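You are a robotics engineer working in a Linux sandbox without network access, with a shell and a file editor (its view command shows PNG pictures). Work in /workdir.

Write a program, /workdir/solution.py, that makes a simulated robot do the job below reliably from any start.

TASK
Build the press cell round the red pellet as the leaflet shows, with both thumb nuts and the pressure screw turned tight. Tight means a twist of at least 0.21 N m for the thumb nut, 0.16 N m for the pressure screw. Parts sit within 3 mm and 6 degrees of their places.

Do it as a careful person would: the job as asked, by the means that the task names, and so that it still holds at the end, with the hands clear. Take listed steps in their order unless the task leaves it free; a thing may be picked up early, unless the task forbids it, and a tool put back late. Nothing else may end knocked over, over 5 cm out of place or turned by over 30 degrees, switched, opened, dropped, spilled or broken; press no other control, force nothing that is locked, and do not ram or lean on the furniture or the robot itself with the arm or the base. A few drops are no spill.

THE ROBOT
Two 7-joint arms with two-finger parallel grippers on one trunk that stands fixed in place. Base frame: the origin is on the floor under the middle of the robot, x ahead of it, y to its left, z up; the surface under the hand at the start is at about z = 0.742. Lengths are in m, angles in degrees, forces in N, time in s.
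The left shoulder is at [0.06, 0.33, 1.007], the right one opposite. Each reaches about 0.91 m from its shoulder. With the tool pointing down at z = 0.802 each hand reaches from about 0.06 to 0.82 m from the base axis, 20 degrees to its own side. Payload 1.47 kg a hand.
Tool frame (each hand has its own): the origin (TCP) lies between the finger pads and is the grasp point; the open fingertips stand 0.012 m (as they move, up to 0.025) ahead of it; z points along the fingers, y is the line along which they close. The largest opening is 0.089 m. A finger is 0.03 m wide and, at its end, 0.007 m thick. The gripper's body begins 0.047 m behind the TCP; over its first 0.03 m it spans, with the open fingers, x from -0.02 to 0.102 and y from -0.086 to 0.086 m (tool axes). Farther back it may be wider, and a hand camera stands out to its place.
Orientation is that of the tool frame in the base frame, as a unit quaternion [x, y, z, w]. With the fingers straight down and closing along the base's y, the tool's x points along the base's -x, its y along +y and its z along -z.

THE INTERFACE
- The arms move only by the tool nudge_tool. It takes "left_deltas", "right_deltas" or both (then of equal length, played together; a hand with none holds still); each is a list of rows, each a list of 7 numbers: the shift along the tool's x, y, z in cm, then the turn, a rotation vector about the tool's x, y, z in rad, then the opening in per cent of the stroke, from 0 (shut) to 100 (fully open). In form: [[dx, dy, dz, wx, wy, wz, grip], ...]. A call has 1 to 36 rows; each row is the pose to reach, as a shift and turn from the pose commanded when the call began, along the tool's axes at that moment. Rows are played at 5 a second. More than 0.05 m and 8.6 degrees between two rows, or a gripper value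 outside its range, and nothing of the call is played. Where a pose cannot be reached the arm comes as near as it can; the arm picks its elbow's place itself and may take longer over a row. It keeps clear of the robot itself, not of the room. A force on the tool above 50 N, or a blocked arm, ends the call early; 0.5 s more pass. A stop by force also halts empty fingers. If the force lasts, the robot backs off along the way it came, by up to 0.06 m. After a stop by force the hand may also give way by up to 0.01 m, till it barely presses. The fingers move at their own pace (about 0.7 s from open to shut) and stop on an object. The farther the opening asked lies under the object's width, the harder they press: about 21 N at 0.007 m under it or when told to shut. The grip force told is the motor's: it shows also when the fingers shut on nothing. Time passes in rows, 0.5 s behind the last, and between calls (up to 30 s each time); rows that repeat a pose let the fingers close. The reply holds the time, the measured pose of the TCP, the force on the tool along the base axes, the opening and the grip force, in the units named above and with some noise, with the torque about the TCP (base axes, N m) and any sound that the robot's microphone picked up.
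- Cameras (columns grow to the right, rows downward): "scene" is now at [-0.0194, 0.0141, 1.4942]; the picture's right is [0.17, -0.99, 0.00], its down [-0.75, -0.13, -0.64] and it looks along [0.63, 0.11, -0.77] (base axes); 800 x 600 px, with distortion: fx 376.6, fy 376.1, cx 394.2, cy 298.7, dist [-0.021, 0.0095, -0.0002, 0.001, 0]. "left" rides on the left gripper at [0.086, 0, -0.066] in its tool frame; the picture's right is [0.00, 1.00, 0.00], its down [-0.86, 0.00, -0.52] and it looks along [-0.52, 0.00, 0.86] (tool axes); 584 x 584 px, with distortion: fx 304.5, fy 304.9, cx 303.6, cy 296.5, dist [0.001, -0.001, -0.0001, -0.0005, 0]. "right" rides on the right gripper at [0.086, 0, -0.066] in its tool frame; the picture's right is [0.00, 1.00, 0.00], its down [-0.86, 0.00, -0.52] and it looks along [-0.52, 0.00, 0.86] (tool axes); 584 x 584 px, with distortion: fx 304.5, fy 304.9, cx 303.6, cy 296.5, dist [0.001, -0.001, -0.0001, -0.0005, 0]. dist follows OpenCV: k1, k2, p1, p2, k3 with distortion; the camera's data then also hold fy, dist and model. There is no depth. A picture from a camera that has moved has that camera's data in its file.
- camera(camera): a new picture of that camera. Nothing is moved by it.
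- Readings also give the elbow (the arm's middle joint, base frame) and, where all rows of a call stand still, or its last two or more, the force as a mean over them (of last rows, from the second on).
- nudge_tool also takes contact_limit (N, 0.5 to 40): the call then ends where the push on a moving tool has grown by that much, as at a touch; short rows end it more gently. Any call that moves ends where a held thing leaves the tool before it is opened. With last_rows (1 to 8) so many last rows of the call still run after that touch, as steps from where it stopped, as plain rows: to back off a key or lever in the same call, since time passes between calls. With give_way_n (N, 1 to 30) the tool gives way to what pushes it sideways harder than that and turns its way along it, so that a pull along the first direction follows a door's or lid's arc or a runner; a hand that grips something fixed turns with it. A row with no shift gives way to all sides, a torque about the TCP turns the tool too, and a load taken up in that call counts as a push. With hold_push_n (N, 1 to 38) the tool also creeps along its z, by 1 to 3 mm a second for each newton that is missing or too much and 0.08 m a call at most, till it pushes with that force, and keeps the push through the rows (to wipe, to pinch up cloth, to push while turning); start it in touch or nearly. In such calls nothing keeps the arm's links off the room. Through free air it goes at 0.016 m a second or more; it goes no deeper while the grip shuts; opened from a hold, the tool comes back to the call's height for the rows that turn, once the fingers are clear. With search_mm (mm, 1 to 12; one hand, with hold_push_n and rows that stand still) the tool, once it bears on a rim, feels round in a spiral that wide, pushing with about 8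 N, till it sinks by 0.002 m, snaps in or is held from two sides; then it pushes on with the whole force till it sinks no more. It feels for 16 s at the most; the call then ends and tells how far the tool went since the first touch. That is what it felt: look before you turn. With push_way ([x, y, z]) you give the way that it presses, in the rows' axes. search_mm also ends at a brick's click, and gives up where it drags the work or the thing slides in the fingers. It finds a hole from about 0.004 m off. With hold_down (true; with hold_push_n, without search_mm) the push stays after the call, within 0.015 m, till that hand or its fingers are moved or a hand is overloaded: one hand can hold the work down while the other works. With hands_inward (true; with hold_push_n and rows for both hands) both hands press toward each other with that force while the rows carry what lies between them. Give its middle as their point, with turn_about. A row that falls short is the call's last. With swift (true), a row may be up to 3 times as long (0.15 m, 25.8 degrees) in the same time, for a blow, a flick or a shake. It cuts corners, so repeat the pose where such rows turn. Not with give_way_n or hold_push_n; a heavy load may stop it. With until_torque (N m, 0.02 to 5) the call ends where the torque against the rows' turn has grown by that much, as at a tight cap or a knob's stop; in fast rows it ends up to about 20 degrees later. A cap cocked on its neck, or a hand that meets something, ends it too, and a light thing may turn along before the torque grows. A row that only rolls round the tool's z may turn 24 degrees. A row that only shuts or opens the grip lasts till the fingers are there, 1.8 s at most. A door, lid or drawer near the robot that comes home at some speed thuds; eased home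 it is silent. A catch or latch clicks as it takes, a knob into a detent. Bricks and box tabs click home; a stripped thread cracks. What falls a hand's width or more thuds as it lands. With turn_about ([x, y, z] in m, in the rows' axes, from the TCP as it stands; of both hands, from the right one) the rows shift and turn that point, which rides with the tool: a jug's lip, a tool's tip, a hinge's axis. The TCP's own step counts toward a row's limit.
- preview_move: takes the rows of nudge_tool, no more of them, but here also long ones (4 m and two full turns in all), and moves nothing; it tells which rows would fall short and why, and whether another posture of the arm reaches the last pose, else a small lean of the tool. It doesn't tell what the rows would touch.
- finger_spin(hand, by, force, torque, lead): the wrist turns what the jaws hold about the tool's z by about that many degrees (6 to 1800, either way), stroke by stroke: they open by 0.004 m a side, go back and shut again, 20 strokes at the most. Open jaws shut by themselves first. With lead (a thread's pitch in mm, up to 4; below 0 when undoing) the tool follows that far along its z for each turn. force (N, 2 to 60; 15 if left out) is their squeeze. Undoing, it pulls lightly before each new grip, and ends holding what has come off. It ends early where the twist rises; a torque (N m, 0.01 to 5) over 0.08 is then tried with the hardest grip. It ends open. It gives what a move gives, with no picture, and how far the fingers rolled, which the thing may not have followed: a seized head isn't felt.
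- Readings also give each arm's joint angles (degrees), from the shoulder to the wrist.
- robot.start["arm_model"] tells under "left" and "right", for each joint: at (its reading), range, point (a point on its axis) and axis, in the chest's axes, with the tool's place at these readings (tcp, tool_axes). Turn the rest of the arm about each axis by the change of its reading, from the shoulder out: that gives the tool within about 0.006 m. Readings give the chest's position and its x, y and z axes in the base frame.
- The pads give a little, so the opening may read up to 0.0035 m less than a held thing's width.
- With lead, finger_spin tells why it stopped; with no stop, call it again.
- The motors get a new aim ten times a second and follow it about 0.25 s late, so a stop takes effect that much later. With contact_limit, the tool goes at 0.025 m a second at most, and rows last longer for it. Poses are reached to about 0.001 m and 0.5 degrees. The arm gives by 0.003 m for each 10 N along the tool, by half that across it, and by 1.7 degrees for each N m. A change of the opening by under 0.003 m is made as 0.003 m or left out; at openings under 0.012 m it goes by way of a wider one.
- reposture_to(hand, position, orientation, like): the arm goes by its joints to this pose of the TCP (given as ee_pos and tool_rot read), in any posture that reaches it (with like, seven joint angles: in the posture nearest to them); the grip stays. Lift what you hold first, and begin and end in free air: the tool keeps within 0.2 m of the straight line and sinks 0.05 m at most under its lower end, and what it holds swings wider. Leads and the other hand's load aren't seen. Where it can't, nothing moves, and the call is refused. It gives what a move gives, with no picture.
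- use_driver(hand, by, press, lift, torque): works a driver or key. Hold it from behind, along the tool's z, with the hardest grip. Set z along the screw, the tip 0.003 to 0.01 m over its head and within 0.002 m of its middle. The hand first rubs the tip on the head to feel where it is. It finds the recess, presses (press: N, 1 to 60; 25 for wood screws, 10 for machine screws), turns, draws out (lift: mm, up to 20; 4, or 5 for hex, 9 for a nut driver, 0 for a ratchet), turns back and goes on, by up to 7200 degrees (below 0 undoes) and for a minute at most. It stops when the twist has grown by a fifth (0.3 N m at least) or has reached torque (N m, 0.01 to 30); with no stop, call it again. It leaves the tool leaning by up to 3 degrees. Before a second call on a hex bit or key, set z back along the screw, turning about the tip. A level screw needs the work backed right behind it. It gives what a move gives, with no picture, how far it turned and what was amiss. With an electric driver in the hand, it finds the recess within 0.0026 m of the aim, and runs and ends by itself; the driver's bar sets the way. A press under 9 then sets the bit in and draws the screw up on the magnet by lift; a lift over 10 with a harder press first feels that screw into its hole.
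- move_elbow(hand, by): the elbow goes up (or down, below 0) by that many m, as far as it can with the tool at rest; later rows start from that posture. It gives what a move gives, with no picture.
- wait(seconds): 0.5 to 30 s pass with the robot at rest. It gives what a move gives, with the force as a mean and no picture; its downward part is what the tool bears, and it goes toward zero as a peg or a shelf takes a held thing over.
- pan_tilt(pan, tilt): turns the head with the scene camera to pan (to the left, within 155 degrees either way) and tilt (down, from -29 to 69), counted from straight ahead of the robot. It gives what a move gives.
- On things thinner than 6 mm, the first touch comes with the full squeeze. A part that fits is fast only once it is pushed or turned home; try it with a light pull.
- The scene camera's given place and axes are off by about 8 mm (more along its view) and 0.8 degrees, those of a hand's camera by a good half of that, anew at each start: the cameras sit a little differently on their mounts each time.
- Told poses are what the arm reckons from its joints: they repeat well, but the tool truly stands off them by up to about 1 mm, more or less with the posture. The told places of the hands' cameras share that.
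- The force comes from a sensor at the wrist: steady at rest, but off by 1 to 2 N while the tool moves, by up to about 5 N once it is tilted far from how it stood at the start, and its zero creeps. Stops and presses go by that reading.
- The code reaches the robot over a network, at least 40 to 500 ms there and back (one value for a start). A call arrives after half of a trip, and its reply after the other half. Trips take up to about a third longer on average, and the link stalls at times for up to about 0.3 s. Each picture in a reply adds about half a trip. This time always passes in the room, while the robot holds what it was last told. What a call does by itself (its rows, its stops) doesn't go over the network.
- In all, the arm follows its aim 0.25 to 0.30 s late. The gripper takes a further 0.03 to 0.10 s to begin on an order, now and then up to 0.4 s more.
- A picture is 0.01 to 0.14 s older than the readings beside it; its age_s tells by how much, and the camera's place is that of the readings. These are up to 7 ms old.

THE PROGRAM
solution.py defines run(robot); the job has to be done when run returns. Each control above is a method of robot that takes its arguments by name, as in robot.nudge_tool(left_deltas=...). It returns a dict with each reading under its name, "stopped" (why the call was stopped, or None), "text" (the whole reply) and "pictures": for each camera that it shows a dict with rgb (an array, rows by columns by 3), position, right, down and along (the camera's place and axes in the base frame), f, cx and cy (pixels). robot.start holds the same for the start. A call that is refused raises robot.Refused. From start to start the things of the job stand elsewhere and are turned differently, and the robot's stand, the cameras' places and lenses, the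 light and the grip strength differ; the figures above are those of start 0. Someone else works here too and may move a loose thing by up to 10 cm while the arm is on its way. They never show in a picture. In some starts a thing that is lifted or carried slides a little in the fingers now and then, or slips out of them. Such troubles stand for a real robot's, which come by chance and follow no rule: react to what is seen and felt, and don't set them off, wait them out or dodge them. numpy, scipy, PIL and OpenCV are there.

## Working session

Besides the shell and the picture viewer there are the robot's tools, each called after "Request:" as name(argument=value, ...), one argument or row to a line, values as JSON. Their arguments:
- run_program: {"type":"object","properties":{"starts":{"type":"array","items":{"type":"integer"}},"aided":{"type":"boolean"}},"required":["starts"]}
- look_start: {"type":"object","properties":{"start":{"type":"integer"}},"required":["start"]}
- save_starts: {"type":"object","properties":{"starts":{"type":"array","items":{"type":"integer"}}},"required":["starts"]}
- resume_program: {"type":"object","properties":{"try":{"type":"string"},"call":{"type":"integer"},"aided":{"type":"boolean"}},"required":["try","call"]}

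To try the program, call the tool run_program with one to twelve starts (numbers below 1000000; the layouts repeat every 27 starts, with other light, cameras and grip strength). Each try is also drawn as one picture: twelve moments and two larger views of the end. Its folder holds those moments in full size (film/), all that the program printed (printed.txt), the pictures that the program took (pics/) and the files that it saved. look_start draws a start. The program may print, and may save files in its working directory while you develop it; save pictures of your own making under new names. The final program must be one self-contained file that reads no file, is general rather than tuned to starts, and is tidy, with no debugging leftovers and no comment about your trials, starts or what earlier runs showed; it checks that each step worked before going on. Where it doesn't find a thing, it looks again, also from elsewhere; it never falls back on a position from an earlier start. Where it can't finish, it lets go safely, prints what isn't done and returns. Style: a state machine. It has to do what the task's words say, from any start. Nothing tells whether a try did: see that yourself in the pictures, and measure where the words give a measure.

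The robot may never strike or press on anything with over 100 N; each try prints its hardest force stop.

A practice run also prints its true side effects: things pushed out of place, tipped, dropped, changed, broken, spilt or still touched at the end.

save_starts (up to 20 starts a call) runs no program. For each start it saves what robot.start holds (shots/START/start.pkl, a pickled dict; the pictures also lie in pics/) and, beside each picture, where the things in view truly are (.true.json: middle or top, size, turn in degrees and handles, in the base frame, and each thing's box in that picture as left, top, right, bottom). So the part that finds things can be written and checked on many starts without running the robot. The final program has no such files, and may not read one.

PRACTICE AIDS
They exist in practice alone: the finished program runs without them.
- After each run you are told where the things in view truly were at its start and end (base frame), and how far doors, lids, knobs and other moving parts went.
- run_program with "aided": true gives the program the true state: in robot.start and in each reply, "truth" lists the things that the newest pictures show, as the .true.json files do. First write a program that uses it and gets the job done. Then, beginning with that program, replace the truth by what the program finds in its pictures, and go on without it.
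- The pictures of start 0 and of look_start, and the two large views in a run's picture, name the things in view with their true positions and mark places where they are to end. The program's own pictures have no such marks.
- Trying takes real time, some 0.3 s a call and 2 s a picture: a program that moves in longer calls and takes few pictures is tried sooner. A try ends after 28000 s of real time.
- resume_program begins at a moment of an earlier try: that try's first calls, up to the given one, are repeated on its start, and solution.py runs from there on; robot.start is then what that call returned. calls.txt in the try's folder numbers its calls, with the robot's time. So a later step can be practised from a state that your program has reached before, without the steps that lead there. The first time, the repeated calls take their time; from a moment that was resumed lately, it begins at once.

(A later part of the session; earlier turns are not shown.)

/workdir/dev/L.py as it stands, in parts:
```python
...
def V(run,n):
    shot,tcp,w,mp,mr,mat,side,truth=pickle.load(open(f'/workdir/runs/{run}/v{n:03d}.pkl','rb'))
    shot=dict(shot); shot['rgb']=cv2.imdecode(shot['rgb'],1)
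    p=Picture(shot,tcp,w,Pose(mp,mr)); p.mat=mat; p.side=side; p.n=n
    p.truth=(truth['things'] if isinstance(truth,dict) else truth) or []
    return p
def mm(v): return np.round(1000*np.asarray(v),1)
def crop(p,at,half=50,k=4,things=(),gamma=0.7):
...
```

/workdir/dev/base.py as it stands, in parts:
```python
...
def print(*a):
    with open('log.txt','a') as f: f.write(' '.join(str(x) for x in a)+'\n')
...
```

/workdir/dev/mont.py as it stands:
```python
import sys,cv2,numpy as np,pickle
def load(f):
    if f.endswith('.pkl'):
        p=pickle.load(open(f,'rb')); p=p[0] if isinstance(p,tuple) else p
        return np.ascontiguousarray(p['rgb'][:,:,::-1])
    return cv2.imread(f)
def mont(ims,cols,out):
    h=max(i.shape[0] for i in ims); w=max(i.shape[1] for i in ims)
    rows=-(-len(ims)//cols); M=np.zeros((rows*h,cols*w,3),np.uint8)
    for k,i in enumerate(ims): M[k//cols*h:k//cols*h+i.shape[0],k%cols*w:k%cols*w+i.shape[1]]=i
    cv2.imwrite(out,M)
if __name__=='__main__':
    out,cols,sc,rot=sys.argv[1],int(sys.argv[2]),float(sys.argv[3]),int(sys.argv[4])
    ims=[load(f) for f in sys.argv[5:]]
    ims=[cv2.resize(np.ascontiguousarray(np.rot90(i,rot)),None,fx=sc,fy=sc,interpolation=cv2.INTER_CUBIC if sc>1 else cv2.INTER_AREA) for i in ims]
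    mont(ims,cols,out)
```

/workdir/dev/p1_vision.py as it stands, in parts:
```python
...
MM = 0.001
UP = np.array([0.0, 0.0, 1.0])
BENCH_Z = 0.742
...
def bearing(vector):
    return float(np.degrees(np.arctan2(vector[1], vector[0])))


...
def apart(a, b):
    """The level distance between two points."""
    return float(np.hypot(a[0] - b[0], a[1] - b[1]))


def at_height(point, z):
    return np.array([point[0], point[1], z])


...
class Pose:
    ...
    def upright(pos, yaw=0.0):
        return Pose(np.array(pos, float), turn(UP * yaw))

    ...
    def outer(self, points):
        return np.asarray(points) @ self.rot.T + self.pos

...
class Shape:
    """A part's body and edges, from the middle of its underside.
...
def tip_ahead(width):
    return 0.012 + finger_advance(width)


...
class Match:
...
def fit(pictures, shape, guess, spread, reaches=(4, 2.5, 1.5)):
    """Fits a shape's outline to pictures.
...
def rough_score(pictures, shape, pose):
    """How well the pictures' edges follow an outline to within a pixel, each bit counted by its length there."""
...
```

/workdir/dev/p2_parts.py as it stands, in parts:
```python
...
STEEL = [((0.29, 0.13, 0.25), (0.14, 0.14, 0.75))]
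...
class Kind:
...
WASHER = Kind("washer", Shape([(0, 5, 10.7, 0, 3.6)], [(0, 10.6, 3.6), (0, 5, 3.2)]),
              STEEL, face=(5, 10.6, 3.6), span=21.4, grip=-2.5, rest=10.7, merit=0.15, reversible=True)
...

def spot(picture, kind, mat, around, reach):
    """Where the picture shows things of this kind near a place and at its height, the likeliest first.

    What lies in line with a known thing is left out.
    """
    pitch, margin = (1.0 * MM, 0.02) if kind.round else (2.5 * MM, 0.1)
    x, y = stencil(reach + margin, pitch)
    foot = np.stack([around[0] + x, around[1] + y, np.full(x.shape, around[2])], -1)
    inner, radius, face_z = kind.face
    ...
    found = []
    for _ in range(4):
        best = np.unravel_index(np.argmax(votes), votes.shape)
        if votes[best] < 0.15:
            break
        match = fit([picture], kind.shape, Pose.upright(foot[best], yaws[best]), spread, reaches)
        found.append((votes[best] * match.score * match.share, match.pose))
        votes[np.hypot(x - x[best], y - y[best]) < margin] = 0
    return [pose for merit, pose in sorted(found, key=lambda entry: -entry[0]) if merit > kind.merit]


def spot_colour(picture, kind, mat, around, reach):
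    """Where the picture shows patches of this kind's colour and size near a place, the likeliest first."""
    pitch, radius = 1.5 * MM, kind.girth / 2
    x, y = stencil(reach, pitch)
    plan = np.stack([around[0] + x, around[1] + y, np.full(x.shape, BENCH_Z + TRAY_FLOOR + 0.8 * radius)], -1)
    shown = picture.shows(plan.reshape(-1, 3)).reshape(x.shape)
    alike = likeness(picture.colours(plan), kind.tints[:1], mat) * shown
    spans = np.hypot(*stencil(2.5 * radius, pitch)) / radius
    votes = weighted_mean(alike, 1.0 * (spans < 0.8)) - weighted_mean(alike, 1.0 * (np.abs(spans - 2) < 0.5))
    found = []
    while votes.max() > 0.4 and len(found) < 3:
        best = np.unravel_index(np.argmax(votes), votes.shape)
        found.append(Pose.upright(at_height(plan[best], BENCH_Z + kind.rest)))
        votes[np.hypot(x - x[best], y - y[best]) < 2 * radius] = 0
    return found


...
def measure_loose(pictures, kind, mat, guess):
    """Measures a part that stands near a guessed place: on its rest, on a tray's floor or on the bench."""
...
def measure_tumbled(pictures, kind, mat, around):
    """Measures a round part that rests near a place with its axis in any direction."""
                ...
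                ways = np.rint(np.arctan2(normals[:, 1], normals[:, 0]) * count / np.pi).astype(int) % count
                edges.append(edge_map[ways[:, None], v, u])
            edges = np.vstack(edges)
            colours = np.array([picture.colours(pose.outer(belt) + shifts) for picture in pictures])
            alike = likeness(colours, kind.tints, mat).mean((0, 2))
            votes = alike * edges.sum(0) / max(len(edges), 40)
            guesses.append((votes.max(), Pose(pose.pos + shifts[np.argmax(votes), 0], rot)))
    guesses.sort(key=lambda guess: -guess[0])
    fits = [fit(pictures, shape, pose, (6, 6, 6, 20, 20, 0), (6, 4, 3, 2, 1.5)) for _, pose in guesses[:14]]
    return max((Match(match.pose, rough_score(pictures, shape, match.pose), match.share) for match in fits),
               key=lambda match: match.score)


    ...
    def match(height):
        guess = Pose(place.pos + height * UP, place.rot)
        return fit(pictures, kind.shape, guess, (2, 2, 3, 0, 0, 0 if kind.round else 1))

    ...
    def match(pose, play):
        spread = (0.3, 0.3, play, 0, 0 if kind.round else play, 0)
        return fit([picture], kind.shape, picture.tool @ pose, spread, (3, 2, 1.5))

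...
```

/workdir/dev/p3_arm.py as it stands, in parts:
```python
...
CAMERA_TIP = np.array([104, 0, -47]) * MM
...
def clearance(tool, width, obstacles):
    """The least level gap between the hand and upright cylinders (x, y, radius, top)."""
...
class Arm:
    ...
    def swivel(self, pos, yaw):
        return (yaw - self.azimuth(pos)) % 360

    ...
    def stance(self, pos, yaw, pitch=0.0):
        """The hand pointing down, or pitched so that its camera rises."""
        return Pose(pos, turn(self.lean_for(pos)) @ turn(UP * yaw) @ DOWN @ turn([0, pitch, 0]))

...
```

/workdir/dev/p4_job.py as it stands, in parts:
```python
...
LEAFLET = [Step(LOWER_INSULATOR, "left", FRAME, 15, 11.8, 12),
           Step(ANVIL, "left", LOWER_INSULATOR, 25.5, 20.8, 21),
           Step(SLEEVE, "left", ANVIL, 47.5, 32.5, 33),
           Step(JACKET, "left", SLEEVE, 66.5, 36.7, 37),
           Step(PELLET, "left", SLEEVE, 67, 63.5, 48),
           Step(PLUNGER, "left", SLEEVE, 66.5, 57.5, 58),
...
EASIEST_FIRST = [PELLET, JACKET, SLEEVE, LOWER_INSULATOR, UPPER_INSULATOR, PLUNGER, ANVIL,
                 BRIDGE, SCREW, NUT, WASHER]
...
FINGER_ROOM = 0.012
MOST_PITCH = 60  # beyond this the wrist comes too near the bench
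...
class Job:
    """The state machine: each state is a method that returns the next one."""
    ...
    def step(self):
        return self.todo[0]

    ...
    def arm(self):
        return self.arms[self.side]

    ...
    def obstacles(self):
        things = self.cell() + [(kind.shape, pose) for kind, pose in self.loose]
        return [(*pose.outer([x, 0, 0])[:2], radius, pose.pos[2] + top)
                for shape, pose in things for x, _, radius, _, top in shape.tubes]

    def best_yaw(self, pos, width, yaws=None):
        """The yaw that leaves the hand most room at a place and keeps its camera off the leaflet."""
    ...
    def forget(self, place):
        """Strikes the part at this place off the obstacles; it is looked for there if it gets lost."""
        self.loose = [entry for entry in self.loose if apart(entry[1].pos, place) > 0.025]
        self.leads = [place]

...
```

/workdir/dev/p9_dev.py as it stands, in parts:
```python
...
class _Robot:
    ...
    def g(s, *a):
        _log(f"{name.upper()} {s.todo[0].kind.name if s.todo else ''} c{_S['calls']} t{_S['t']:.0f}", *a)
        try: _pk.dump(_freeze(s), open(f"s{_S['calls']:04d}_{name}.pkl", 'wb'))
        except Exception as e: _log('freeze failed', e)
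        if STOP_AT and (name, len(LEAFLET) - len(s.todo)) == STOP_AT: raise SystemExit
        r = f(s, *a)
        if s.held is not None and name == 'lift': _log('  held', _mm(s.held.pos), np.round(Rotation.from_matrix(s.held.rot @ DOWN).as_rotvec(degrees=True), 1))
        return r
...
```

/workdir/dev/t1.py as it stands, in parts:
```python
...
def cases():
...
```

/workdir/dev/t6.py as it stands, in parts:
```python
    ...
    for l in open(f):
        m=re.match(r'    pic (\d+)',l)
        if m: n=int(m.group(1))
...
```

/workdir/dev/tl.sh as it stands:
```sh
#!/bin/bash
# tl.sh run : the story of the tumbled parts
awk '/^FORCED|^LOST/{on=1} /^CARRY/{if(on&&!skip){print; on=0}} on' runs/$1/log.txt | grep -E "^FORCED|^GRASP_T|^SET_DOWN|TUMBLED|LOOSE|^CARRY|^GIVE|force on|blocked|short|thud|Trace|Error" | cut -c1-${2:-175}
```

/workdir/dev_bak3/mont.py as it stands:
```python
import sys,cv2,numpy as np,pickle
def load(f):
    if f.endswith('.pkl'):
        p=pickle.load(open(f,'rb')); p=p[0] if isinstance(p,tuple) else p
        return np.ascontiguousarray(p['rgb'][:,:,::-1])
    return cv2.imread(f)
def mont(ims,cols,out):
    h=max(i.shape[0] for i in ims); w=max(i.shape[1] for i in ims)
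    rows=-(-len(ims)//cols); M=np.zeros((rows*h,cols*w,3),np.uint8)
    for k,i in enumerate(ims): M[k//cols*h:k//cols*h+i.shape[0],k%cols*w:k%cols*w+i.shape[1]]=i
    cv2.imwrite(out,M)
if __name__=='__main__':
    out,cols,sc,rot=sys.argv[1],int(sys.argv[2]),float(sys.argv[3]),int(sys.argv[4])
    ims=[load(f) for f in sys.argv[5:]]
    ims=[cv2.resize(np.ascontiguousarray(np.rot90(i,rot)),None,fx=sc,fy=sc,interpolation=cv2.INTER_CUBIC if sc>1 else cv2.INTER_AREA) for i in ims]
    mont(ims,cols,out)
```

```bash
cd /workdir && dev/tl.sh 025_start28 150 | grep -v "^GRASP_T" | head -120
```

```text
FORCED drop brass plunger 47 14
  LOOSE brass plunger [65, 66] [716.8 322.6 738.4] yaw0.0 score -0.20 true ([712.0, 315.0, 761.0], 180)
  TUMBLED brass plunger [65, 66] [712.1 314.7 759.5] tilt 180 toward 107 score 0.71 true ([712.0, 315.0, 761.0], 180)
  LOOSE brass plunger [68, 69] [708.8 309.1 745.7] yaw0.0 score 0.23 true ([712.0, 315.0, 761.0], 180)
  TUMBLED brass plunger [68, 69] [712.  314.7 759.7] tilt 180 toward 23 score 0.75 true ([712.0, 315.0, 761.0], 180)
  LOOSE brass plunger [71, 72] [709.9 310.5 738.5] yaw0.0 score 0.30 true ([712.0, 315.0, 761.0], 180)
  TUMBLED brass plunger [71, 72] [712.3 314.4 760.8] tilt 180 toward 85 score 0.73 true ([712.0, 315.0, 761.0], 180)
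  LOOSE brass plunger [74, 75] [712.1 314.  727.8] yaw0.0 score 0.62 true ([712.0, 315.0, 761.0], 180)
  TUMBLED brass plunger [74, 75] [711.6 316.8 753.6] tilt 26 toward -83 score 0.63 true ([712.0, 315.0, 761.0], 180)
  LOOSE brass plunger [77, 78] [709.4 308.  745.7] yaw0.0 score -0.20 true ([712.0, 315.0, 761.0], 180)
  TUMBLED brass plunger [77, 78] [712.7 314.3 759.1] tilt 179 toward 72 score 0.79 true ([712.0, 315.0, 761.0], 180)
  LOOSE brass plunger [80, 81] [710.1 307.8 738.1] yaw0.0 score -0.15 true ([712.0, 315.0, 761.0], 180)
  TUMBLED brass plunger [80, 81] [712.5 314.7 759.7] tilt 178 toward 55 score 0.79 true ([712.0, 315.0, 761.0], 180)
SET_DOWN brass plunger c322 t577
  LOOSE brass plunger [83, 84] [564.8 265.1 745.7] yaw0.0 score -0.14 true ([556.0, 267.0, 759.0], 90)
  TUMBLED brass plunger [83, 84] [556.4 266.9 757. ] tilt 89 toward -8 score 0.57 true ([556.0, 267.0, 759.0], 90)
SET_DOWN brass plunger c348 t634
  LOOSE brass plunger [86, 87] [584.9 316.8 745.7] yaw0.0 score -0.10 true ([579.0, 319.0, 757.0], 70)
  TUMBLED brass plunger [86, 87] [580.2 318.4 757.6] tilt 69 toward -3 score 0.63 true ([579.0, 319.0, 757.0], 70)
SET_DOWN brass plunger c372 t687
  LOOSE brass plunger [89, 90] [576.  319.8 745.7] yaw0.0 score 0.73 true ([576.0, 320.0, 761.0], 0)
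  TUMBLED brass plunger [89, 90] [576.1 319.9 759.7] tilt 1 toward -135 score 0.82 true ([576.0, 320.0, 761.0], 0)
FORCED drop brass plunger 23 13
  LOOSE brass plunger [93, 94] [567.  313.6 733.8] yaw0.0 score 0.41 true ([567.0, 317.0, 761.0], 180)
  TUMBLED brass plunger [93, 94] [567.1 316.7 759.6] tilt 180 toward 74 score 0.71 true ([567.0, 317.0, 761.0], 180)
SET_DOWN brass plunger c418 t774
  LOOSE brass plunger [96, 97] [564.5 257.9 745.7] yaw0.0 score -0.18 true ([560.0, 260.0, 757.0], 76)
  TUMBLED brass plunger [96, 97] [560.  260.2 755.9] tilt 75 toward -11 score 0.56 true ([560.0, 260.0, 757.0], 76)
SET_DOWN brass plunger c442 t830
  LOOSE brass plunger [99, 100] [574.9 320.1 745.7] yaw0.0 score 0.74 true ([575.0, 320.0, 761.0], 0)
  TUMBLED brass plunger [99, 100] [574.9 320.1 759.4] tilt 0 toward -120 score 0.83 true ([575.0, 320.0, 761.0], 0)
CARRY brass plunger c466 t880
FORCED drop washer 83 -14
  LOOSE washer [132, 133] [ 643.1 -108.5  752.7] yaw0.0 score 0.79 true ([643.0, -108.0, 755.0], 0)
  TUMBLED washer [132, 133] [ 642.9 -108.4  753.3] tilt 5 toward -15 score 0.85 true ([643.0, -108.0, 755.0], 0)
CARRY washer c602 t1115
FORCED drop washer 47 35
  LOOSE washer [145, 146] [ 632.6 -182.7  745.7] yaw0.0 score 0.74 true ([632.0, -183.0, 748.0], 180)
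  TUMBLED washer [145, 146] [ 632.7 -183.4  745.1] tilt 5 toward 133 score 0.81 true ([632.0, -183.0, 748.0], 180)
  LOOSE washer [148, 149] [ 632.4 -183.2  745.7] yaw0.0 score 0.73 true ([632.0, -183.0, 748.0], 180)
  TUMBLED washer [148, 149] [ 632.5 -183.3  745.8] tilt 7 toward 93 score 0.78 true ([632.0, -183.0, 748.0], 180)
  LOOSE washer [151, 152] [776.2 -38.5 742. ] yaw0.0 score -0.25 true ([632.0, -183.0, 748.0], 180)
  TUMBLED washer [151, 152] [776.4 -31.7 750.6] tilt 97 toward -3 score 0.63 true ([632.0, -183.0, 748.0], 180)
  LOOSE washer [154, 155] [ 794.9 -198.1  752.7] yaw0.0 score -0.11 true ([632.0, -183.0, 748.0], 180)
  TUMBLED washer [154, 155] [ 795.1 -216.6  744.7] tilt 66 toward -141 score 0.68 true ([632.0, -183.0, 748.0], 180)
  LOOSE washer [157, 158] [ 739.6 -117.5  752.7] yaw0.0 score -0.20 true ([632.0, -183.0, 748.0], 180)
  TUMBLED washer [157, 158] [ 746.5 -101.2  750.6] tilt 74 toward -178 score 0.62 true ([632.0, -183.0, 748.0], 180)
  LOOSE washer [160, 161] [ 632.3 -182.3  745.7] yaw0.0 score 0.73 true ([632.0, -183.0, 748.0], 180)
  TUMBLED washer [160, 161] [ 632.4 -182.8  746. ] tilt 5 toward 153 score 0.80 true ([632.0, -183.0, 748.0], 180)
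CARRY washer c729 t1362
FORCED drop thumb nut 54 44
  LOOSE thumb nut [253, 254] [ 578.6 -169.   745.7] yaw0.0 score 0.84 true ([579.0, -169.0, 753.0], 0)
  TUMBLED thumb nut [253, 254] [ 578.8 -168.9  751. ] tilt 2 toward -142 score 0.85 true ([579.0, -169.0, 753.0], 0)
FORCED drop thumb nut 25 44
  LOOSE thumb nut [257, 258] [ 571.7 -142.8  745.7] yaw0.0 score 0.81 true ([572.0, -143.0, 753.0], 0)
  TUMBLED thumb nut [257, 258] [ 571.4 -142.8  752.1] tilt 3 toward -22 score 0.83 true ([572.0, -143.0, 753.0], 0)
CARRY thumb nut c1183 t1957
FORCED drop thumb nut 45 50
  LOOSE thumb nut [270, 271] [603.  -45.2 742. ] yaw0.0 score 0.88 true ([603.0, -45.0, 749.0], 0)
  TUMBLED thumb nut [270, 271] [602.9 -42.4 748.8] tilt 21 toward -89 score 0.89 true ([603.0, -45.0, 749.0], 0)
  LOOSE thumb nut [273, 274] [602.9 -45.4 742. ] yaw0.0 score 0.88 true ([603.0, -45.0, 749.0], 0)
  TUMBLED thumb nut [273, 274] [600.5 -43.9 748.5] tilt 22 toward -31 score 0.90 true ([603.0, -45.0, 749.0], 0)
FORCED drop thumb nut 30 51
  LOOSE thumb nut [277, 278] [686.4 -51.5 745.5] yaw0.0 score -0.12 true ([680.0, -49.0, 756.0], 90)
  TUMBLED thumb nut [277, 278] [679.3 -48.8 755.3] tilt 98 toward -21 score 0.50 true ([680.0, -49.0, 756.0], 90)
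SET_DOWN thumb nut c1281 t2310
  LOOSE thumb nut [280, 281] [ 569.8 -172.2  745.7] yaw0.0 score 0.83 true ([570.0, -172.0, 753.0], 0)
  TUMBLED thumb nut [280, 281] [ 569.8 -171.9  751.9] tilt 2 toward -112 score 0.85 true ([570.0, -172.0, 753.0], 0)
CARRY thumb nut c1302 t2360
FORCED drop pressure screw 74 28
  LOOSE pressure screw [293, 294] [ 676.4 -309.4  742. ] yaw0.0 score -0.17 true ([671.0, -317.0, 754.0], 70)
  TUMBLED pressure screw [293, 294] [ 672.  -317.1  752.7] tilt 70 toward 83 score 0.64 true ([671.0, -317.0, 754.0], 70)
SET_DOWN pressure screw c1371 t2624
  LOOSE pressure screw [296, 297] [ 568.1 -171.7  745.7] yaw0.0 score 0.69 true ([568.0, -171.0, 771.0], 0)
  TUMBLED pressure screw [296, 297] [ 567.7 -182.9  770.2] tilt 35 toward 91 score 0.81 true ([568.0, -171.0, 771.0], 0)
SET_DOWN pressure screw c1398 t2682
  LOOSE pressure screw [299, 300] [ 555.5 -184.2  745.7] yaw0.0 score -0.12 true ([573.0, -177.0, 763.0], 90)
  TUMBLED pressure screw [299, 300] [ 572.9 -178.1  760.3] tilt 90 toward -164 score 0.73 true ([573.0, -177.0, 763.0], 90)
SET_DOWN pressure screw c1423 t2741
  LOOSE pressure screw [302, 303] [ 579.  -179.6  739.2] yaw0.0 score -0.15 true ([583.0, -188.0, 758.0], 70)
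  TUMBLED pressure screw [302, 303] [ 582.1 -188.9  755.9] tilt 69 toward 126 score 0.65 true ([583.0, -188.0, 758.0], 70)
SET_DOWN pressure screw c1448 t2796
  LOOSE pressure screw [305, 306] [ 567.4 -174.6  745.7] yaw0.0 score 0.71 true ([567.0, -174.0, 771.0], 0)
  TUMBLED pressure screw [305, 306] [ 567.5 -185.6  771. ] tilt 35 toward 93 score 0.81 true ([567.0, -174.0, 771.0], 0)
      | heard: thud
FORCED drop pressure screw 70 -10
  LOOSE pressure screw [309, 310] [ 645.4 -161.9  739.2] yaw0.0 score -0.19 true ([633.0, -171.0, 758.0], 70)
  TUMBLED pressure screw [309, 310] [ 633.4 -171.2  755.6] tilt 69 toward 27 score 0.73 true ([633.0, -171.0, 758.0], 70)
SET_DOWN pressure screw c1496 t2894
  LOOSE pressure screw [312, 313] [ 567.5 -172.8  745.7] yaw0.0 score 0.71 true ([568.0, -173.0, 771.0], 0)
  TUMBLED pressure screw [312, 313] [ 567.  -183.8  771. ] tilt 34 toward 88 score 0.83 true ([568.0, -173.0, 771.0], 0)
SET_DOWN pressure screw c1522 t2949
  LOOSE pressure screw [315, 316] [ 553.9 -174.3  745.7] yaw0.0 score -0.14 true ([573.0, -169.0, 763.0], 90)
  TUMBLED pressure screw [315, 316] [ 572.6 -169.7  760.4] tilt 90 toward -172 score 0.73 true ([573.0, -169.0, 763.0], 90)
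SET_DOWN pressure screw c1545 t3005
  LOOSE pressure screw [318, 319] [ 563.1 -166.5  745.7] yaw0.0 score -0.10 true ([582.0, -190.0, 758.0], 70)
  TUMBLED pressure screw [318, 319] [ 581.4 -190.2  755. ] tilt 68 toward 131 score 0.71 true ([582.0, -190.0, 758.0], 70)
SET_DOWN pressure screw c1573 t3063
  LOOSE pressure screw [321, 322] [ 566.2 -172.9  745.7] yaw0.0 score 0.70 true ([566.0, -173.0, 771.0], 0)
  TUMBLED pressure screw [321, 322] [ 565.7 -184.3  771.7] tilt 37 toward 89 score 0.82 true ([566.0, -173.0, 771.0], 0)
      | heard: thud
FORCED drop pressure screw 87 -14
  LOOSE pressure screw [325, 326] [ 619.3 -110.4  745.7] yaw0.0 score -0.05 true ([617.0, -127.0, 758.0], 70)
  TUMBLED pressure screw [325, 326] [ 617.7 -127.8  754.9] tilt 69 toward 75 score 0.77 true ([617.0, -127.0, 758.0], 70)
SET_DOWN pressure screw c1616 t3156
  LOOSE pressure screw [328, 329] [ 566.  -173.2  745.7] yaw0.0 score 0.72 true ([566.0, -173.0, 771.0], 0)
  TUMBLED pressure screw [328, 329] [ 566.5 -184.7  771.7] tilt 36 toward 94 score 0.81 true ([566.0, -173.0, 771.0], 0)
CARRY pressure screw c1640 t3208
```

```bash
cd /workdir/dev && python3 - <<'E'
from L import *
ims=[]
for n,at in ((131,(649,-111,750)),(137,(630,-160,750)),(138,(630,-160,750)),(143,(643,-170,750)),(146,(643,-170,750)),(147,(643,-170,750))):
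    p=V('025_start27',n); ims.append(crop(p,np.array(at)/1000,half=90,k=2))
a=np.vstack([np.hstack(ims[:3]),np.hstack(ims[3:])])
p=V('025_start27',148); b=cv2.resize(np.ascontiguousarray(p.rgb.astype(np.uint8)[::-1,::-1,::-1]),(720,720))
cv2.imwrite('/tmp/a.png',np.hstack([a,b]))
E
grep -vE "stops so far" ../runs/025_start27/log.txt | awk '/^FORCED drop washer/{on=1} on' | grep -E "SPOT washer|^GRASP|^FORCED|^LIFT|^SET|touch|LOOSE" | cut -c1-190 | head -60
```

```text
FORCED drop washer 79 30
  SPOT washer [[648, -110], [647, -171], [627, -154], [705, -170]]
GRASP washer c532 t1010
  LOOSE washer [128, 129] [ 649.3 -110.6  745.7] yaw0.0 score 0.46 true ([630.0, -158.0, 748.0], 180)
    c540 t1028 r 9 {'contact_limit': 3.0} [ 650.  -110.7  770.1] yaw-141.5 [0.1 0. ] F [1.1, 0.0, 0.8] Mz -0.01 w 33.6 0.0 j [30, 45, -13, 86, 12, 50, -25] stopped in row 9 (right hand): tou
  SPOT washer [[649, -110], [648, -171], [627, -154], [706, -171]]
GRASP washer c547 t1040
  LOOSE washer [131, 132] [ 649.1 -111.2  745.7] yaw0.0 score 0.53 true ([630.0, -158.0, 748.0], 180)
    c556 t1059 r 9 {'contact_limit': 3.0} [ 649.5 -111.   770.2] yaw-90.3 [-0.4  0.1] F [1.2, 0.0, 0.7] Mz -0.01 w 33.6 0.2 j [25, 44, -6, 86, 5, 50, -72] stopped in row 9 (right hand): touc
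  SPOT washer [[642, -110], [641, -172], [701, -169], [623, -155]]
GRASP washer c563 t1069
  LOOSE washer [134, 135] [ 640.7 -109.7  745.7] yaw0.0 score 0.21 true ([625.0, -159.0, 748.0], 180)
GRASP_TUMBLED washer c569 t1084
  SPOT washer [[622, -154], [641, -110], [642, -170], [701, -168]]
GRASP washer c582 t1115
  LOOSE washer [137, 138] [ 624.5 -157.5  745.7] yaw0.0 score 0.95 true ([625.0, -159.0, 748.0], 180)
    c590 t1133 r 9 {'contact_limit': 3.0} [ 624.7 -157.5  777. ] yaw-138.9 [-0.2 -0.4] F [1.2, -0.3, 0.3] Mz 0.0 w 33.3 0.0 j [26, 37, -10, 98, 8, 45, -29] stopped in row 6 (right hand): tou
  SPOT washer [[622, -153], [641, -109], [641, -170], [700, -167]]
GRASP washer c596 t1142
  LOOSE washer [140, 141] [ 624.1 -157.5  745.7] yaw0.0 score 0.87 true ([625.0, -159.0, 748.0], 180)
GRASP_TUMBLED washer c601 t1156
    c607 t1171 r 17 {'contact_limit': 3.0} [ 624.1 -157.5  770.2] yaw159.4 [0.2 0.1] F [1.3, -0.8, 0.6] Mz -0.01 w 33.6 0.2 j [31, 39, -17, 98, 15, 46, 28] stopped in row 16 (right hand): to
SET_DOWN washer c609 t1174
    c615 t1187 r 36 {'contact_limit': 3.0} [ 706.5 -173.5  775.5] yaw-166.6 [ 1.5 -7.1] F [1.7, -0.6, -0.2] Mz 0.02 w 21.3 27.7 j [23, 47, -12, 84, 12, 43, -7] stopped in row 15 (right hand)
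  SPOT washer [[644, -169], [708, -171], [644, -108]]
GRASP washer c621 t1198
  LOOSE washer [143, 144] [ 643.6 -170.5  745.7] yaw0.0 score 0.42 true ([708.0, -171.0, 748.0], 0)
    c631 t1220 r 9 {'contact_limit': 3.0} [ 643.6 -170.5  770.1] yaw-134.2 [-0.1 -0. ] F [1.6, -0.6, -0.1] Mz 0.0 w 33.9 0.2 j [21, 40, -7, 94, 6, 46, -34] stopped in row 9 (right hand): tou
  SPOT washer [[643, -168], [643, -108], [709, -171]]
GRASP washer c638 t1232
  LOOSE washer [146, 147] [ 642.6 -169.6  752.7] yaw0.0 score 0.45 true ([709.0, -172.0, 748.0], 0)
GRASP_TUMBLED washer c644 t1242
  SPOT washer [[643, -108], [643, -168], [710, -171]]
GRASP washer c656 t1267
  LOOSE washer [149, 150] [ 644.2 -108.9  745.7] yaw0.0 score 0.48 true ([712.0, -171.0, 748.0], 0)
    c666 t1288 r 9 {'contact_limit': 3.0} [ 644.3 -108.9  769.8] yaw-30.1 [-0.1  0.1] F [1.0, -0.6, 0.2] Mz -0.01 w 33.6 0.1 j [11, 44, 13, 87, -12, 50, -122] stopped in row 9 (right hand): 
  SPOT washer [[646, -106], [646, -167], [712, -170]]
GRASP washer c673 t1297
  LOOSE washer [152, 153] [ 645.6 -105.7  745.7] yaw0.0 score 0.27 true ([714.0, -169.0, 748.0], 0)
GRASP_TUMBLED washer c679 t1312
  SPOT washer [[646, -104], [645, -165], [712, -168]]
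GRASP washer c692 t1343
  LOOSE washer [155, 156] [ 644.5 -104.1  745.7] yaw0.0 score 0.13 true ([714.0, -169.0, 748.0], 0)
GRASP_TUMBLED washer c696 t1355
  SPOT washer [[646, -106], [645, -167], [712, -170]]
GRASP washer c708 t1381
  LOOSE washer [158, 159] [ 646.2 -107.8  740. ] yaw0.0 score 0.37 true ([714.0, -171.0, 748.0], 0)
    c716 t1399 r 9 {'contact_limit': 3.0} [ 646.5 -108.   769.9] yaw-150.0 [ 0.1 -0.1] F [1.0, -0.1, -0.1] Mz -0.01 w 33.6 0.1 j [21, 44, -1, 87, 1, 49, -10] stopped in row 7 (right hand): t
  SPOT washer [[647, -105], [646, -166], [712, -170]]
GRASP washer c721 t1408
  LOOSE washer [161, 162] [ 644.6 -105.2  745.7] yaw0.0 score 0.18 true ([714.0, -171.0, 748.0], 0)
GRASP_TUMBLED washer c725 t1421
    c729 t1433 r 17 {'contact_limit': 3.0} [ 649.1 -107.1  770.1] yaw173.3 [-0.2  0. ] F [0.9, -0.3, 0.3] Mz -0.01 w 33.6 0.1 j [25, 45, -5, 86, 4, 50, 25] stopped in row 17 (right hand): to
```

View /tmp/a.png

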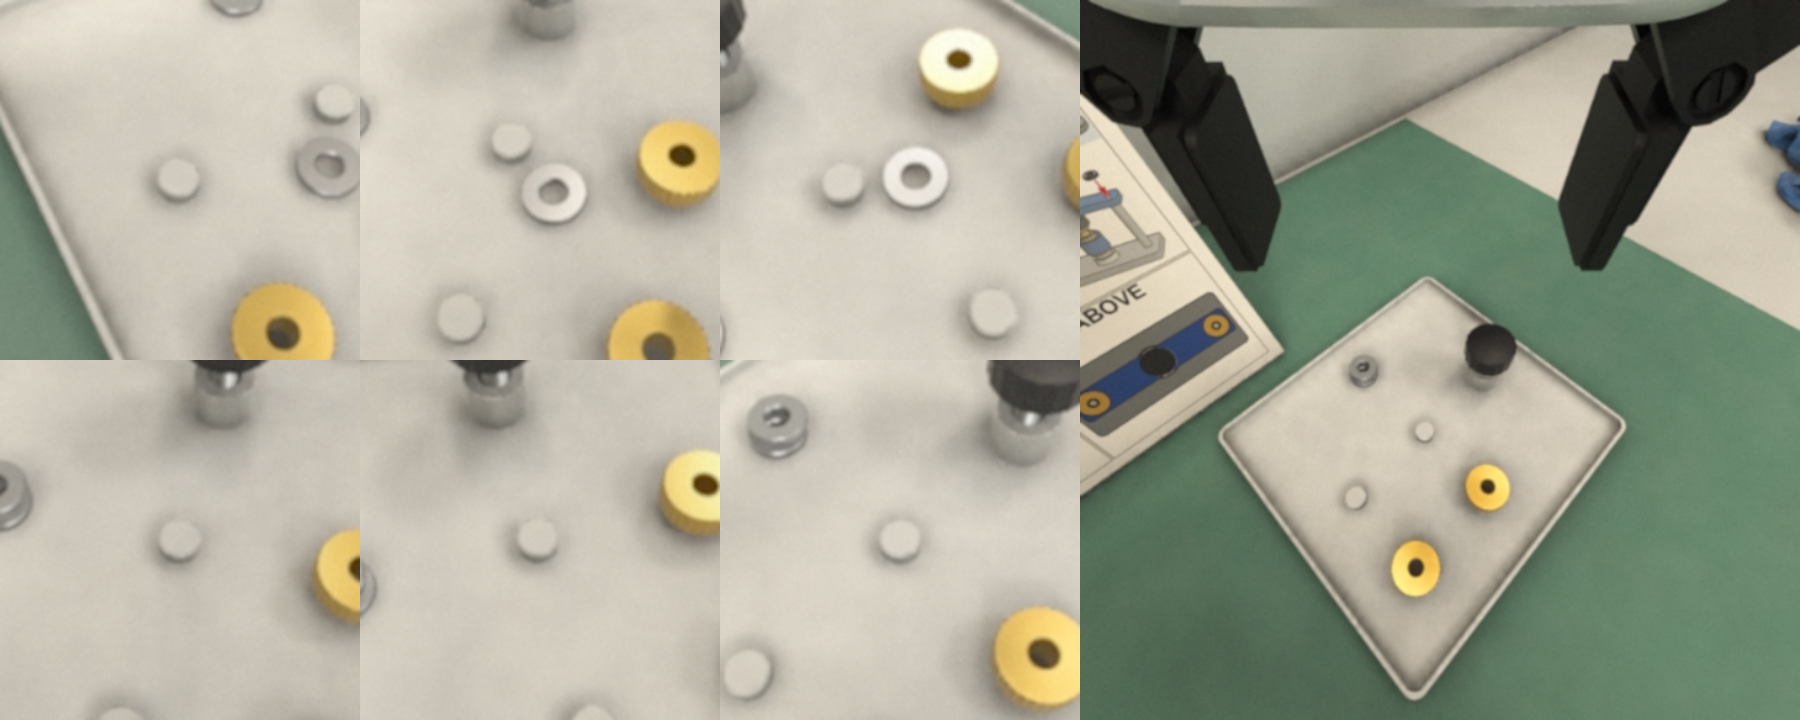

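```bash
cd /workdir/dev && cat > S.py <<'E'
from L import *
def dec(v):
    if type(v) is dict and len(v) == 1:
        if 'P' in v: return Pose(*v['P'])
        if 'S' in v: return LEAFLET[v['S']]
        if 'K' in v: return next(k for k in globals().values() if isinstance(k, Kind) and k.name == v['K'])
    if isinstance(v, (list, tuple)): return type(v)(dec(x) for x in v)
    return v
class R: start={f'{s}_{k}':v for s in ('left','right') for k,v in dict(ee_pos=[.5,0,1],tool_rot=[0,1,0,0],grip_width=.08,ft_torque=[0,0,0]).items()}
def J(f):
    d,arms=pickle.load(open('/workdir/runs/'+f,'rb')); j=Job(R); j.__dict__.update({k:dec(v) for k,v in d.items()})
    for s,a in arms.items(): j.arms[s].__dict__.update({k:dec(v) for k,v in a.items()})
    return j
E
python3 - <<'E'
from S import *
for f in ['025_start29/s0389_grasp_tumbled.pkl']+[g[14:] for g in sorted(glob.glob('/workdir/runs/025_start28/s*_grasp_tumbled.pkl'))[:3]]:
    self=J(f); arm,kind=self.arm,self.step.kind
    print(f,[(k.name,mm(p.pos)) for k,p in self.loose],len(self.snags))
    waist, opening = self.part.outer(kind.waist * UP), kind.girth + FINGER_ROOM
    self.forget(waist)
    yaw = self.best_yaw(waist, opening) if self.part.tilt > 150 else bearing(-self.part.rot[:, 2])
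    pitch = np.clip(MOST_PITCH - self.part.tilt, -15, 0) * (apart(waist, arm.shoulder) < arm.SPAN)
    for yaw, pitch in ((yaw, pitch), (yaw, 0), (yaw + 180, 0)):
        rot = arm.stance(waist + 0.06 * UP, yaw, pitch).rot
        tool = Pose(waist + (7 * MM - tip_ahead(kind.girth)) * rot[:, 2], rot)
        print(mm(waist),arm.swivel(waist,yaw),pitch,tool.outer(CAMERA_TIP),mm(clearance(tool, opening, self.obstacles())))
E
grep -vE "stops so far" ../runs/025_start28/log.txt | awk '/^FORCED/{on=1} on' | grep -E "^GRASP_T|touch|c[0-9]+ t[0-9]+ l 3 " | cut -c1-190 | head -24;  grep -vE "stops so far" ../runs/025_start29/log.txt | awk '/^FORCED/{on=1} on' | grep -E "^GRASP_T|touch|TUMBLED|FORCED|SET_D" | cut -c1-190 | head -24
```

```text
025_start29/s0389_grasp_tumbled.pkl [('black insulator', array([585.6, 384.6, 745.7])), ('brass plunger', array([563.6, 348.8, 745.7]))] 2
[568.4 355.9 749.1] 84.0 -15.0 [0.56 0.24 0.78] -5.5
[568.4 355.9 749.1] 84.0 0 [0.56 0.25 0.81] -4.1
[568.4 355.9 749.1] 264.0 0 [0.57 0.46 0.81] -5.1
025_start28/s0243_grasp_tumbled.pkl [('black insulator', array([578.6, 381.6, 745.7])), ('brass plunger', array([714.8, 320.2, 745.7]))] 0
[712.1 314.7 749.3] 90.0 -0.0 [0.71 0.21 0.81] 96.5
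[712.1 314.7 749.3] 90.0 0 [0.71 0.21 0.81] 96.5
[712.1 314.7 749.3] 270.0 0 [0.71 0.42 0.81] 96.5
025_start28/s0257_grasp_tumbled.pkl [('black insulator', array([578.8, 381.9, 745.7])), ('brass plunger', array([709.5, 309.8, 745.7]))] 1
[712.1 314.7 749.4] 63.0 -0.0 [0.66 0.22 0.81] 97.3
[712.1 314.7 749.4] 63.0 0 [0.66 0.22 0.81] 97.3
[712.1 314.7 749.4] 242.99999999999997 0 [0.76 0.41 0.81] 97.3
025_start28/s0272_grasp_tumbled.pkl [('black insulator', array([578.8, 381.6, 745.7])), ('brass plunger', array([709.4, 309.5, 745.7]))] 2
[712.3 314.4 750.5] 117.0 -0.0 [0.76 0.22 0.82] 102.9
[712.3 314.4 750.5] 117.0 0 [0.76 0.22 0.82] 102.9
[712.3 314.4 750.5] 297.0 0 [0.67 0.41 0.82] 102.1
    c235 t403 l 3  [698.3 253.6 935.4] yaw83.1 [0.2 0.1] F [0.0, 0.4, 0.3] Mz 0.0 w 88.8 0.0 j  
    c240 t413 l 3  [714.5 320.6 859. ] yaw29.0 [-0.3 -0.1] F [-0.2, 0.1, 0.6] Mz 0.0 w 88.8 0.3 j  
GRASP_TUMBLED brass plunger c243 t417
    c245 t423 l 3 {'contact_limit': 10} [711.9 314.3 794.3] yaw88.5 [-0.  -0.2] F [-0.2, 0.3, 0.4] Mz -0.01 w 38.5 0.1 j  
    c248 t429 l 18 {'contact_limit': 3.0} [713.1 314.1 777.4] yaw88.5 [-0.  -0.2] F [-1.2, 0.4, 1.3] Mz 0.0 w 38.5 0.1 j [15, 50, -20, 77, 18, 55, -100] stopped in row 15 (left hand): touch
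    c249 t430 l 3  [711.8 313.9 777.4] yaw88.5 [-0.  -0.2] F [-0.4, 0.3, 0.6] Mz -0.01 w 38.5 0.1 j  
    c251 t433 l 3  [712.  313.7 860.1] yaw88.5 [-0.  -0.2] F [-0.3, 0.5, 0.3] Mz -0.01 w 38.5 0.0 j  
GRASP_TUMBLED brass plunger c257 t442
    c259 t449 l 3 {'contact_limit': 10} [711.5 315.3 795. ] yaw61.8 [-0.1  0.1] F [-0.5, -0.1, 0.3] Mz -0.01 w 37.7 0.1 j  
    c263 t456 l 18 {'contact_limit': 3.0} [712.8 313.9 777.6] yaw61.8 [ 0. -0.] F [-0.5, 0.5, 0.9] Mz -0.01 w 37.7 0.0 j [12, 50, -14, 77, 14, 55, -124] stopped in row 15 (left hand): touch
    c264 t457 l 3  [712.8 313.9 777.6] yaw61.8 [ 0. -0.] F [-0.2, 0.4, 0.6] Mz -0.01 w 37.7 0.1 j  
    c266 t460 l 3  [712.  314.4 860. ] yaw61.8 [ 0. -0.] F [-0.6, 0.4, 0.1] Mz 0.0 w 37.7 0.0 j  
    c267 t461 l 3  [712.3 314.5 934.5] yaw58.5 [ 0.5 -0.1] F [-0.4, 0.1, -0.2] Mz -0.01 w 88.4 0.1 j  
    c269 t464 l 3  [709.5 308.8 860.4] yaw55.1 [-0.1  0.1] F [-0.3, 0.6, 0.8] Mz -0.01 w 88.4 0.1 j  
GRASP_TUMBLED brass plunger c272 t467
    c274 t474 l 3 {'contact_limit': 10} [712.9 314.2 796. ] yaw115.9 [ 0.1 -0.1] F [0.0, 0.4, 0.3] Mz 0.0 w 37.4 0.0 j  
    c278 t481 l 18 {'contact_limit': 3.0} [713.4 314.  777.6] yaw115.6 [0.  0.3] F [-0.3, 0.7, 0.6] Mz -0.01 w 37.4 0.1 j [17, 51, -22, 76, 21, 57, -74] stopped in row 15 (left hand): touch
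    c279 t482 l 3  [713.4 314.  777.7] yaw115.6 [0.  0.3] F [-0.1, 0.3, 0.6] Mz -0.01 w 37.4 0.3 j  
    c281 t484 l 3  [713.2 314.1 860.3] yaw115.5 [0.1 0.1] F [-0.7, 0.5, 0.1] Mz -0.01 w 37.4 0.0 j  
    c288 t500 l 3 {'contact_limit': 10} [711.3 314.4 789.9] yaw34.3 [-0.1 -0.1] F [-0.5, 0.6, 0.4] Mz -0.01 w 37.7 0.0 j  
    c290 t504 l 13 {'contact_limit': 3.0} [713.1 314.  777.3] yaw34.3 [-0.1 -0.1] F [-0.8, 0.6, 1.2] Mz 0.01 w 37.7 0.1 j [7, 49, -8, 78, 7, 54, -148] stopped in row 12 (left hand): touch
    c291 t505 l 3  [712.  313.4 777.4] yaw34.3 [-0.1 -0.1] F [-0.5, 0.3, 0.5] Mz -0.01 w 37.7 0.1 j  
    c293 t507 l 3  [713.  313.4 859.9] yaw34.3 [0.4 0.2] F [-0.7, 1.0, -0.1] Mz 0.0 w 37.7 0.1 j  
GRASP_TUMBLED brass plunger c300 t522
FORCED drop brass plunger 92 35
  TUMBLED brass plunger [67, 68] [707.7 187.1 755.6] tilt 179 toward 95 score 0.78 true ([708.0, 187.0, 757.0], 180)
GRASP_TUMBLED brass plunger c260 t426
    c266 t440 l 18 {'contact_limit': 3.0} [708.4 187.1 765.9] yaw77.7 [-0.2  0. ] F [-0.3, 0.0, 0.8] Mz -0.01 w 38.0 0.1 j [22, 53, -14, 73, 14, 56, -97] stopped in row 18 (left hand): touch
SET_DOWN brass plunger c268 t443
    c274 t456 l 36 {'contact_limit': 3.0} [585.2 305.1 773.7] yaw108.0 [14.2  5. ] F [-0.2, -0.1, 0.5] Mz -0.02 w 26.0 27.9 j [28, 33, -23, 108, -1, 48, -63] stopped in row 15 (left hand): t
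  TUMBLED brass plunger [70, 71] [584.4 307.6 758.6] tilt 180 toward 43 score 0.74 true ([585.0, 307.0, 761.0], 180)
GRASP_TUMBLED brass plunger c284 t470
    c289 t482 l 18 {'contact_limit': 3.0} [583.6 303.2 772.9] yaw87.4 [15.1 -0.8] F [-0.4, 0.0, 0.6] Mz -0.03 w 38.0 0.8 j [32, 31, -26, 115, -3, 39, -81] stopped in row 16 (left hand): touc
SET_DOWN brass plunger c291 t486
    c298 t504 l 36 {'contact_limit': 3.0} [565.8 251.8 771. ] yaw171.3 [ -9.  -59.4] F [2.1, -0.1, -0.8] Mz -0.02 w 26.0 28.3 j [-5, 46, 15, 145, 2, -70, -12] stopped in row 18 (left hand): 
  TUMBLED brass plunger [73, 74] [576.2 252.6 756.3] tilt 90 toward -12 score 0.64 true ([577.0, 253.0, 759.0], 90)
GRASP_TUMBLED brass plunger c308 t522
SET_DOWN brass plunger c316 t542
    c321 t554 l 36 {'contact_limit': 3.0} [566.6 309.5 780.3] yaw177.9 [ -2.3 -60.1] F [1.9, 0.1, -1.0] Mz -0.03 w 25.6 28.0 j [-32, 51, 36, 147, 6, -71, -30] stopped in row 17 (left hand): 
  TUMBLED brass plunger [76, 77] [573.  309.3 759.8] tilt 1 toward -107 score 0.84 true ([574.0, 310.0, 761.0], 0)
FORCED drop brass plunger 34 14
  TUMBLED brass plunger [80, 81] [568.2 355.9 759.5] tilt 180 toward 103 score 0.68 true ([569.0, 356.0, 761.0], 180)
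GRASP_TUMBLED brass plunger c352 t609
    c356 t620 l 18 {'contact_limit': 3.0} [566.3 352.4 779.6] yaw60.0 [12.9 -7.7] F [-0.3, -0.2, 0.2] Mz 0.0 w 38.4 0.7 j [12, 21, -11, 127, -21, 26, -101] stopped in row 12 (left hand): tou
  TUMBLED brass plunger [83, 84] [568.5 356.1 759. ] tilt 180 toward 146 score 0.74 true ([569.0, 356.0, 761.0], 180)
GRASP_TUMBLED brass plunger c365 t631
  TUMBLED brass plunger [86, 87] [568.3 356.5 758.4] tilt 180 toward -158 score 0.73 true ([569.0, 356.0, 761.0], 180)
GRASP_TUMBLED brass plunger c371 t641
```

```bash
cd /workdir && python3 - <<'E'
def sub(p,a,b):
    s=open(p).read(); assert s.count(a)==1,(p,a,s.count(a)); open(p,'w').write(s.replace(a,b))
P1,P2,P3,P4='dev/p1_vision.py','dev/p2_parts.py','dev/p3_arm.py','dev/p4_job.py'
sub(P2,'''    fits = [fit(pictures, shape, pose, (6, 6, 6, 20, 20, 0), (6, 4, 3, 2, 1.5)) for _, pose in guesses[:14]]
    return max((Match(match.pose, rough_score(pictures, shape, match.pose), match.share) for match in fits),
               key=lambda match: match.score)''','''    return max((fit(pictures, shape, pose, (6, 6, 6, 20, 20, 0), (6, 4, 3, 2, 1.5)) for _, pose in guesses[:14]),
               key=lambda match: match.score)''')
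E
cat > dev/t5.py <<'E'
from t4 import *
from multiprocessing import Pool
cv2.setNumThreads(1)
def every():
    out=[(r,k.name,ns[1:],c,t) for r,k,ns,c,t in cases()]
    for f in sorted(glob.glob('/workdir/runs/02[4-9]*/log.txt')):
        for l in open(f):
            m=re.match(r'  TUMBLED (.*) \[(\d+), (\d+)\] \[(.*?)\] tilt (\d+).*true (.*)',l)
            if m:
                c=np.array([float(x) for x in m.group(4).split()])/1000
                tr=eval(m.group(6)); ok=tr and apart(np.array(tr[0])/1000,c)<0.015
                if not ok and 'washer' in l: continue
                if '025_start29' in f and int(m.group(2))>86: continue
                out.append((f.split('/')[3],m.group(1),[int(m.group(2)),int(m.group(3))],np.array(tr[0])/1000 if ok else c,tr[1] if ok else -1))
    return out
def one(e):
    run,name,ns,c,tilt=e; kind=next(k for k in EASIEST_FIRST if k.name==name)
    ps=[V(run,n) for n in ns]; mat=ps[0].mat; m=measure_tumbled(ps,kind,mat,c); up=measure_loose(ps,kind,mat,Pose.upright(at_height(c,BENCH_Z+kind.rest)))
    r=rough_score(ps,kind.solid,m.pose); dec=r>0.45 and m.score>up.score+(0 if 14<m.pose.tilt<150 else 0.15) and m.pose.tilt>5
    t=min(tilt,180-tilt) if kind.reversible else tilt
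    bad=dec!=(t>5) or (dec and abs(m.pose.tilt-t)>8)
    if bad or (t<=5 and t>=0 and m.pose.tilt>14 and m.score>up.score-0.08) or (t>5 and (r<0.55 or m.score<up.score+0.1)): return ' '.join(map(str,(run,name[-7:],ns[0],'true',tilt,'found %.0f'%m.pose.tilt,'%.2f/%.2f rough %.2f'%(m.score,up.score,r),'TUMBLED' if dec else '', 'WRONG' if bad else '')))
if __name__=='__main__':
    E=sorted(every(),key=lambda e:(e[1],e[4])); print(len(E))
    for l in Pool(2).imap(one,E):
        if l: print(l)
E
cd dev; time python3 t5.py
```

```text
137
024_start27 plunger 104 true -1 found 34 0.73/-0.24 rough 0.82 TUMBLED WRONG
025_start27 plunger 91 true 70 found 69 0.27/0.01 rough 0.53 TUMBLED 
023_start8 plunger 15 true 180 found 179 0.39/-0.07 rough 0.54 TUMBLED 
025_start28 e screw 289 true 0 found 38 0.67/0.66 rough 0.78 TUMBLED WRONG
025_start28 e screw 296 true 0 found 35 0.72/0.69 rough 0.80 TUMBLED WRONG
025_start28 e screw 305 true 0 found 34 0.74/0.71 rough 0.83 TUMBLED WRONG
025_start28 e screw 312 true 0 found 36 0.73/0.71 rough 0.82 TUMBLED WRONG
025_start28 e screw 321 true 0 found 36 0.71/0.70 rough 0.82 TUMBLED WRONG
025_start28 e screw 328 true 0 found 36 0.71/0.72 rough 0.81  
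023_start8 e screw 64 true 43 found 32 0.59/-0.31 rough 0.74 TUMBLED WRONG
025_start28 e screw 325 true 70 found 58 0.50/-0.24 rough 0.61 TUMBLED WRONG
025_start28 umb nut 270 true 0 found 22 0.83/0.88 rough 0.89  
025_start28 umb nut 273 true 0 found 21 0.85/0.88 rough 0.88  
025_start28 umb nut 266 true 6 found 4 0.70/0.73 rough 0.79  WRONG
023_start11 umb nut 84 true 32 found 1 0.70/0.15 rough 0.78  WRONG
025_start28 umb nut 277 true 90 found 97 0.24/0.02 rough 0.50 TUMBLED 
024_start26 washer 134 true 0 found 22 0.67/0.75 rough 0.87  
025_start27 washer 121 true 0 found 15 0.70/0.68 rough 0.84 TUMBLED WRONG
025_start27 washer 124 true 0 found 16 0.67/0.72 rough 0.83  
024_start26 washer 118 true 20 found 22 0.74/0.74 rough 0.89 TUMBLED 
023_start3 washer 67 true 27 found 30 0.60/0.55 rough 0.80 TUMBLED 
023_start8 washer 85 true 158 found 21 0.55/0.47 rough 0.78 TUMBLED 
023_start3 sulator 22 true 0 found 180 0.92/0.91 rough 0.95  
023_start8 sulator 22 true 0 found 180 0.90/0.91 rough 0.93  
023_start11 sulator 22 true 0 found 180 0.92/0.90 rough 0.94  
023_start16 sulator 22 true 0 found 180 0.92/0.91 rough 0.94  
real	1m46.599s
user	3m26.653s
sys	0m3.304s
```

```bash
cd /workdir/dev && cat > t7.py <<'E'
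from L import *
from multiprocessing import Pool
cv2.setNumThreads(1)
PEG = Kind("washer's peg", Shape([(0, 0, 7, 0, 7)], [(0, 6.8, 7)], [(0, 7, 0)]), STEEL, face=(0, 6.8, 7), span=14, grip=0, merit=0.0)
def merits(picture,kind,mat,around,reach):
    import L
    src=open('/workdir/dev/p2_parts.py').read(); a=src.index('def spot('); b=src.index('def spot_colour')
    code=src[a:b].replace("return [pose for merit, pose in sorted(found, key=lambda entry: -entry[0]) if merit > kind.merit]","return sorted(found, key=lambda entry: -entry[0])")
    g=dict(vars(L)); exec(code,g); return g['spot'](picture,kind,mat,around,reach)
def pics():
    out=[]
    for f in sorted(glob.glob('/workdir/runs/02[0-9]*/log.txt')):
        k=0
        for l in open(f):
            m=re.match(r'    pic (\d+)',l)
            if m: n=int(m.group(1))
            if l.startswith('  SPOT washer'):
                k+=1
                if k in (1,3) or (k%3==0 and f[14:17]>'022'): out.append((f.split('/')[3],n))
    return out
def one(e):
    p=V(*e); tr=[t for t in p.truth if 'washer' in t['name'] and t['centre'][2]<0.8]; res=[]
    for kind in (PEG,WASHER):
        for v,pose in merits(p,kind,p.mat,at_height(p.tool.pos,BENCH_Z+kind.rest),0.17):
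            t=[t for t in tr if apart(t['centre'],pose.pos)<0.009]
            res.append((kind.name,('on' if t[0]['centre'][2]>0.7535 else 'floor' if t[0]['tilt']%180<5 or t[0]['tilt']>175 else 'lean') if t else 'none',round(float(v),2),e,mm(pose.pos[:2]).astype(int).tolist()))
    return res
if __name__=='__main__':
    E=pics(); print(len(E)); R=[r for rs in Pool(2).map(one,E) for r in rs]; pickle.dump(R,open('/tmp/t7.pkl','wb'))
    for name in (PEG.name,'washer'):
        for w in ('on','floor','lean','none'):
            v=sorted(r[2] for r in R if r[0]==name and r[1]==w); print(name,w,len(v),v if len(v)<30 else np.percentile(v,[0,5,25,50,75,95,100]))
    print(np.histogram([r[2] for r in R if r[0]==PEG.name and r[1]=='none'],np.arange(-0.1,1,0.1))[0])
E
time python3 t7.py
```

```text
63
washer's peg on 81 [-0.03  0.02  0.1   0.14  0.18  0.24  0.32]
washer's peg floor 7 [0.09, 0.14, 0.16, 0.16, 0.19, 0.24, 0.25]
washer's peg lean 2 [0.09, 0.24]
washer's peg none 162 [-0.1  -0.03  0.03  0.08  0.21  0.61  0.73]
washer on 85 [0.13 0.25 0.4  0.5  0.58 0.67 0.88]
washer floor 9 [0.29, 0.39, 0.4, 0.48, 0.5, 0.5, 0.57, 0.59, 0.59]
washer lean 3 [0.23, 0.26, 0.88]
washer none 155 [-0.03  0.01  0.04  0.06  0.18  0.69  0.89]
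[17 72 32  6  8  8 10  8  1  0]
real	0m9.375s
user	0m16.273s
sys	0m1.814s
```

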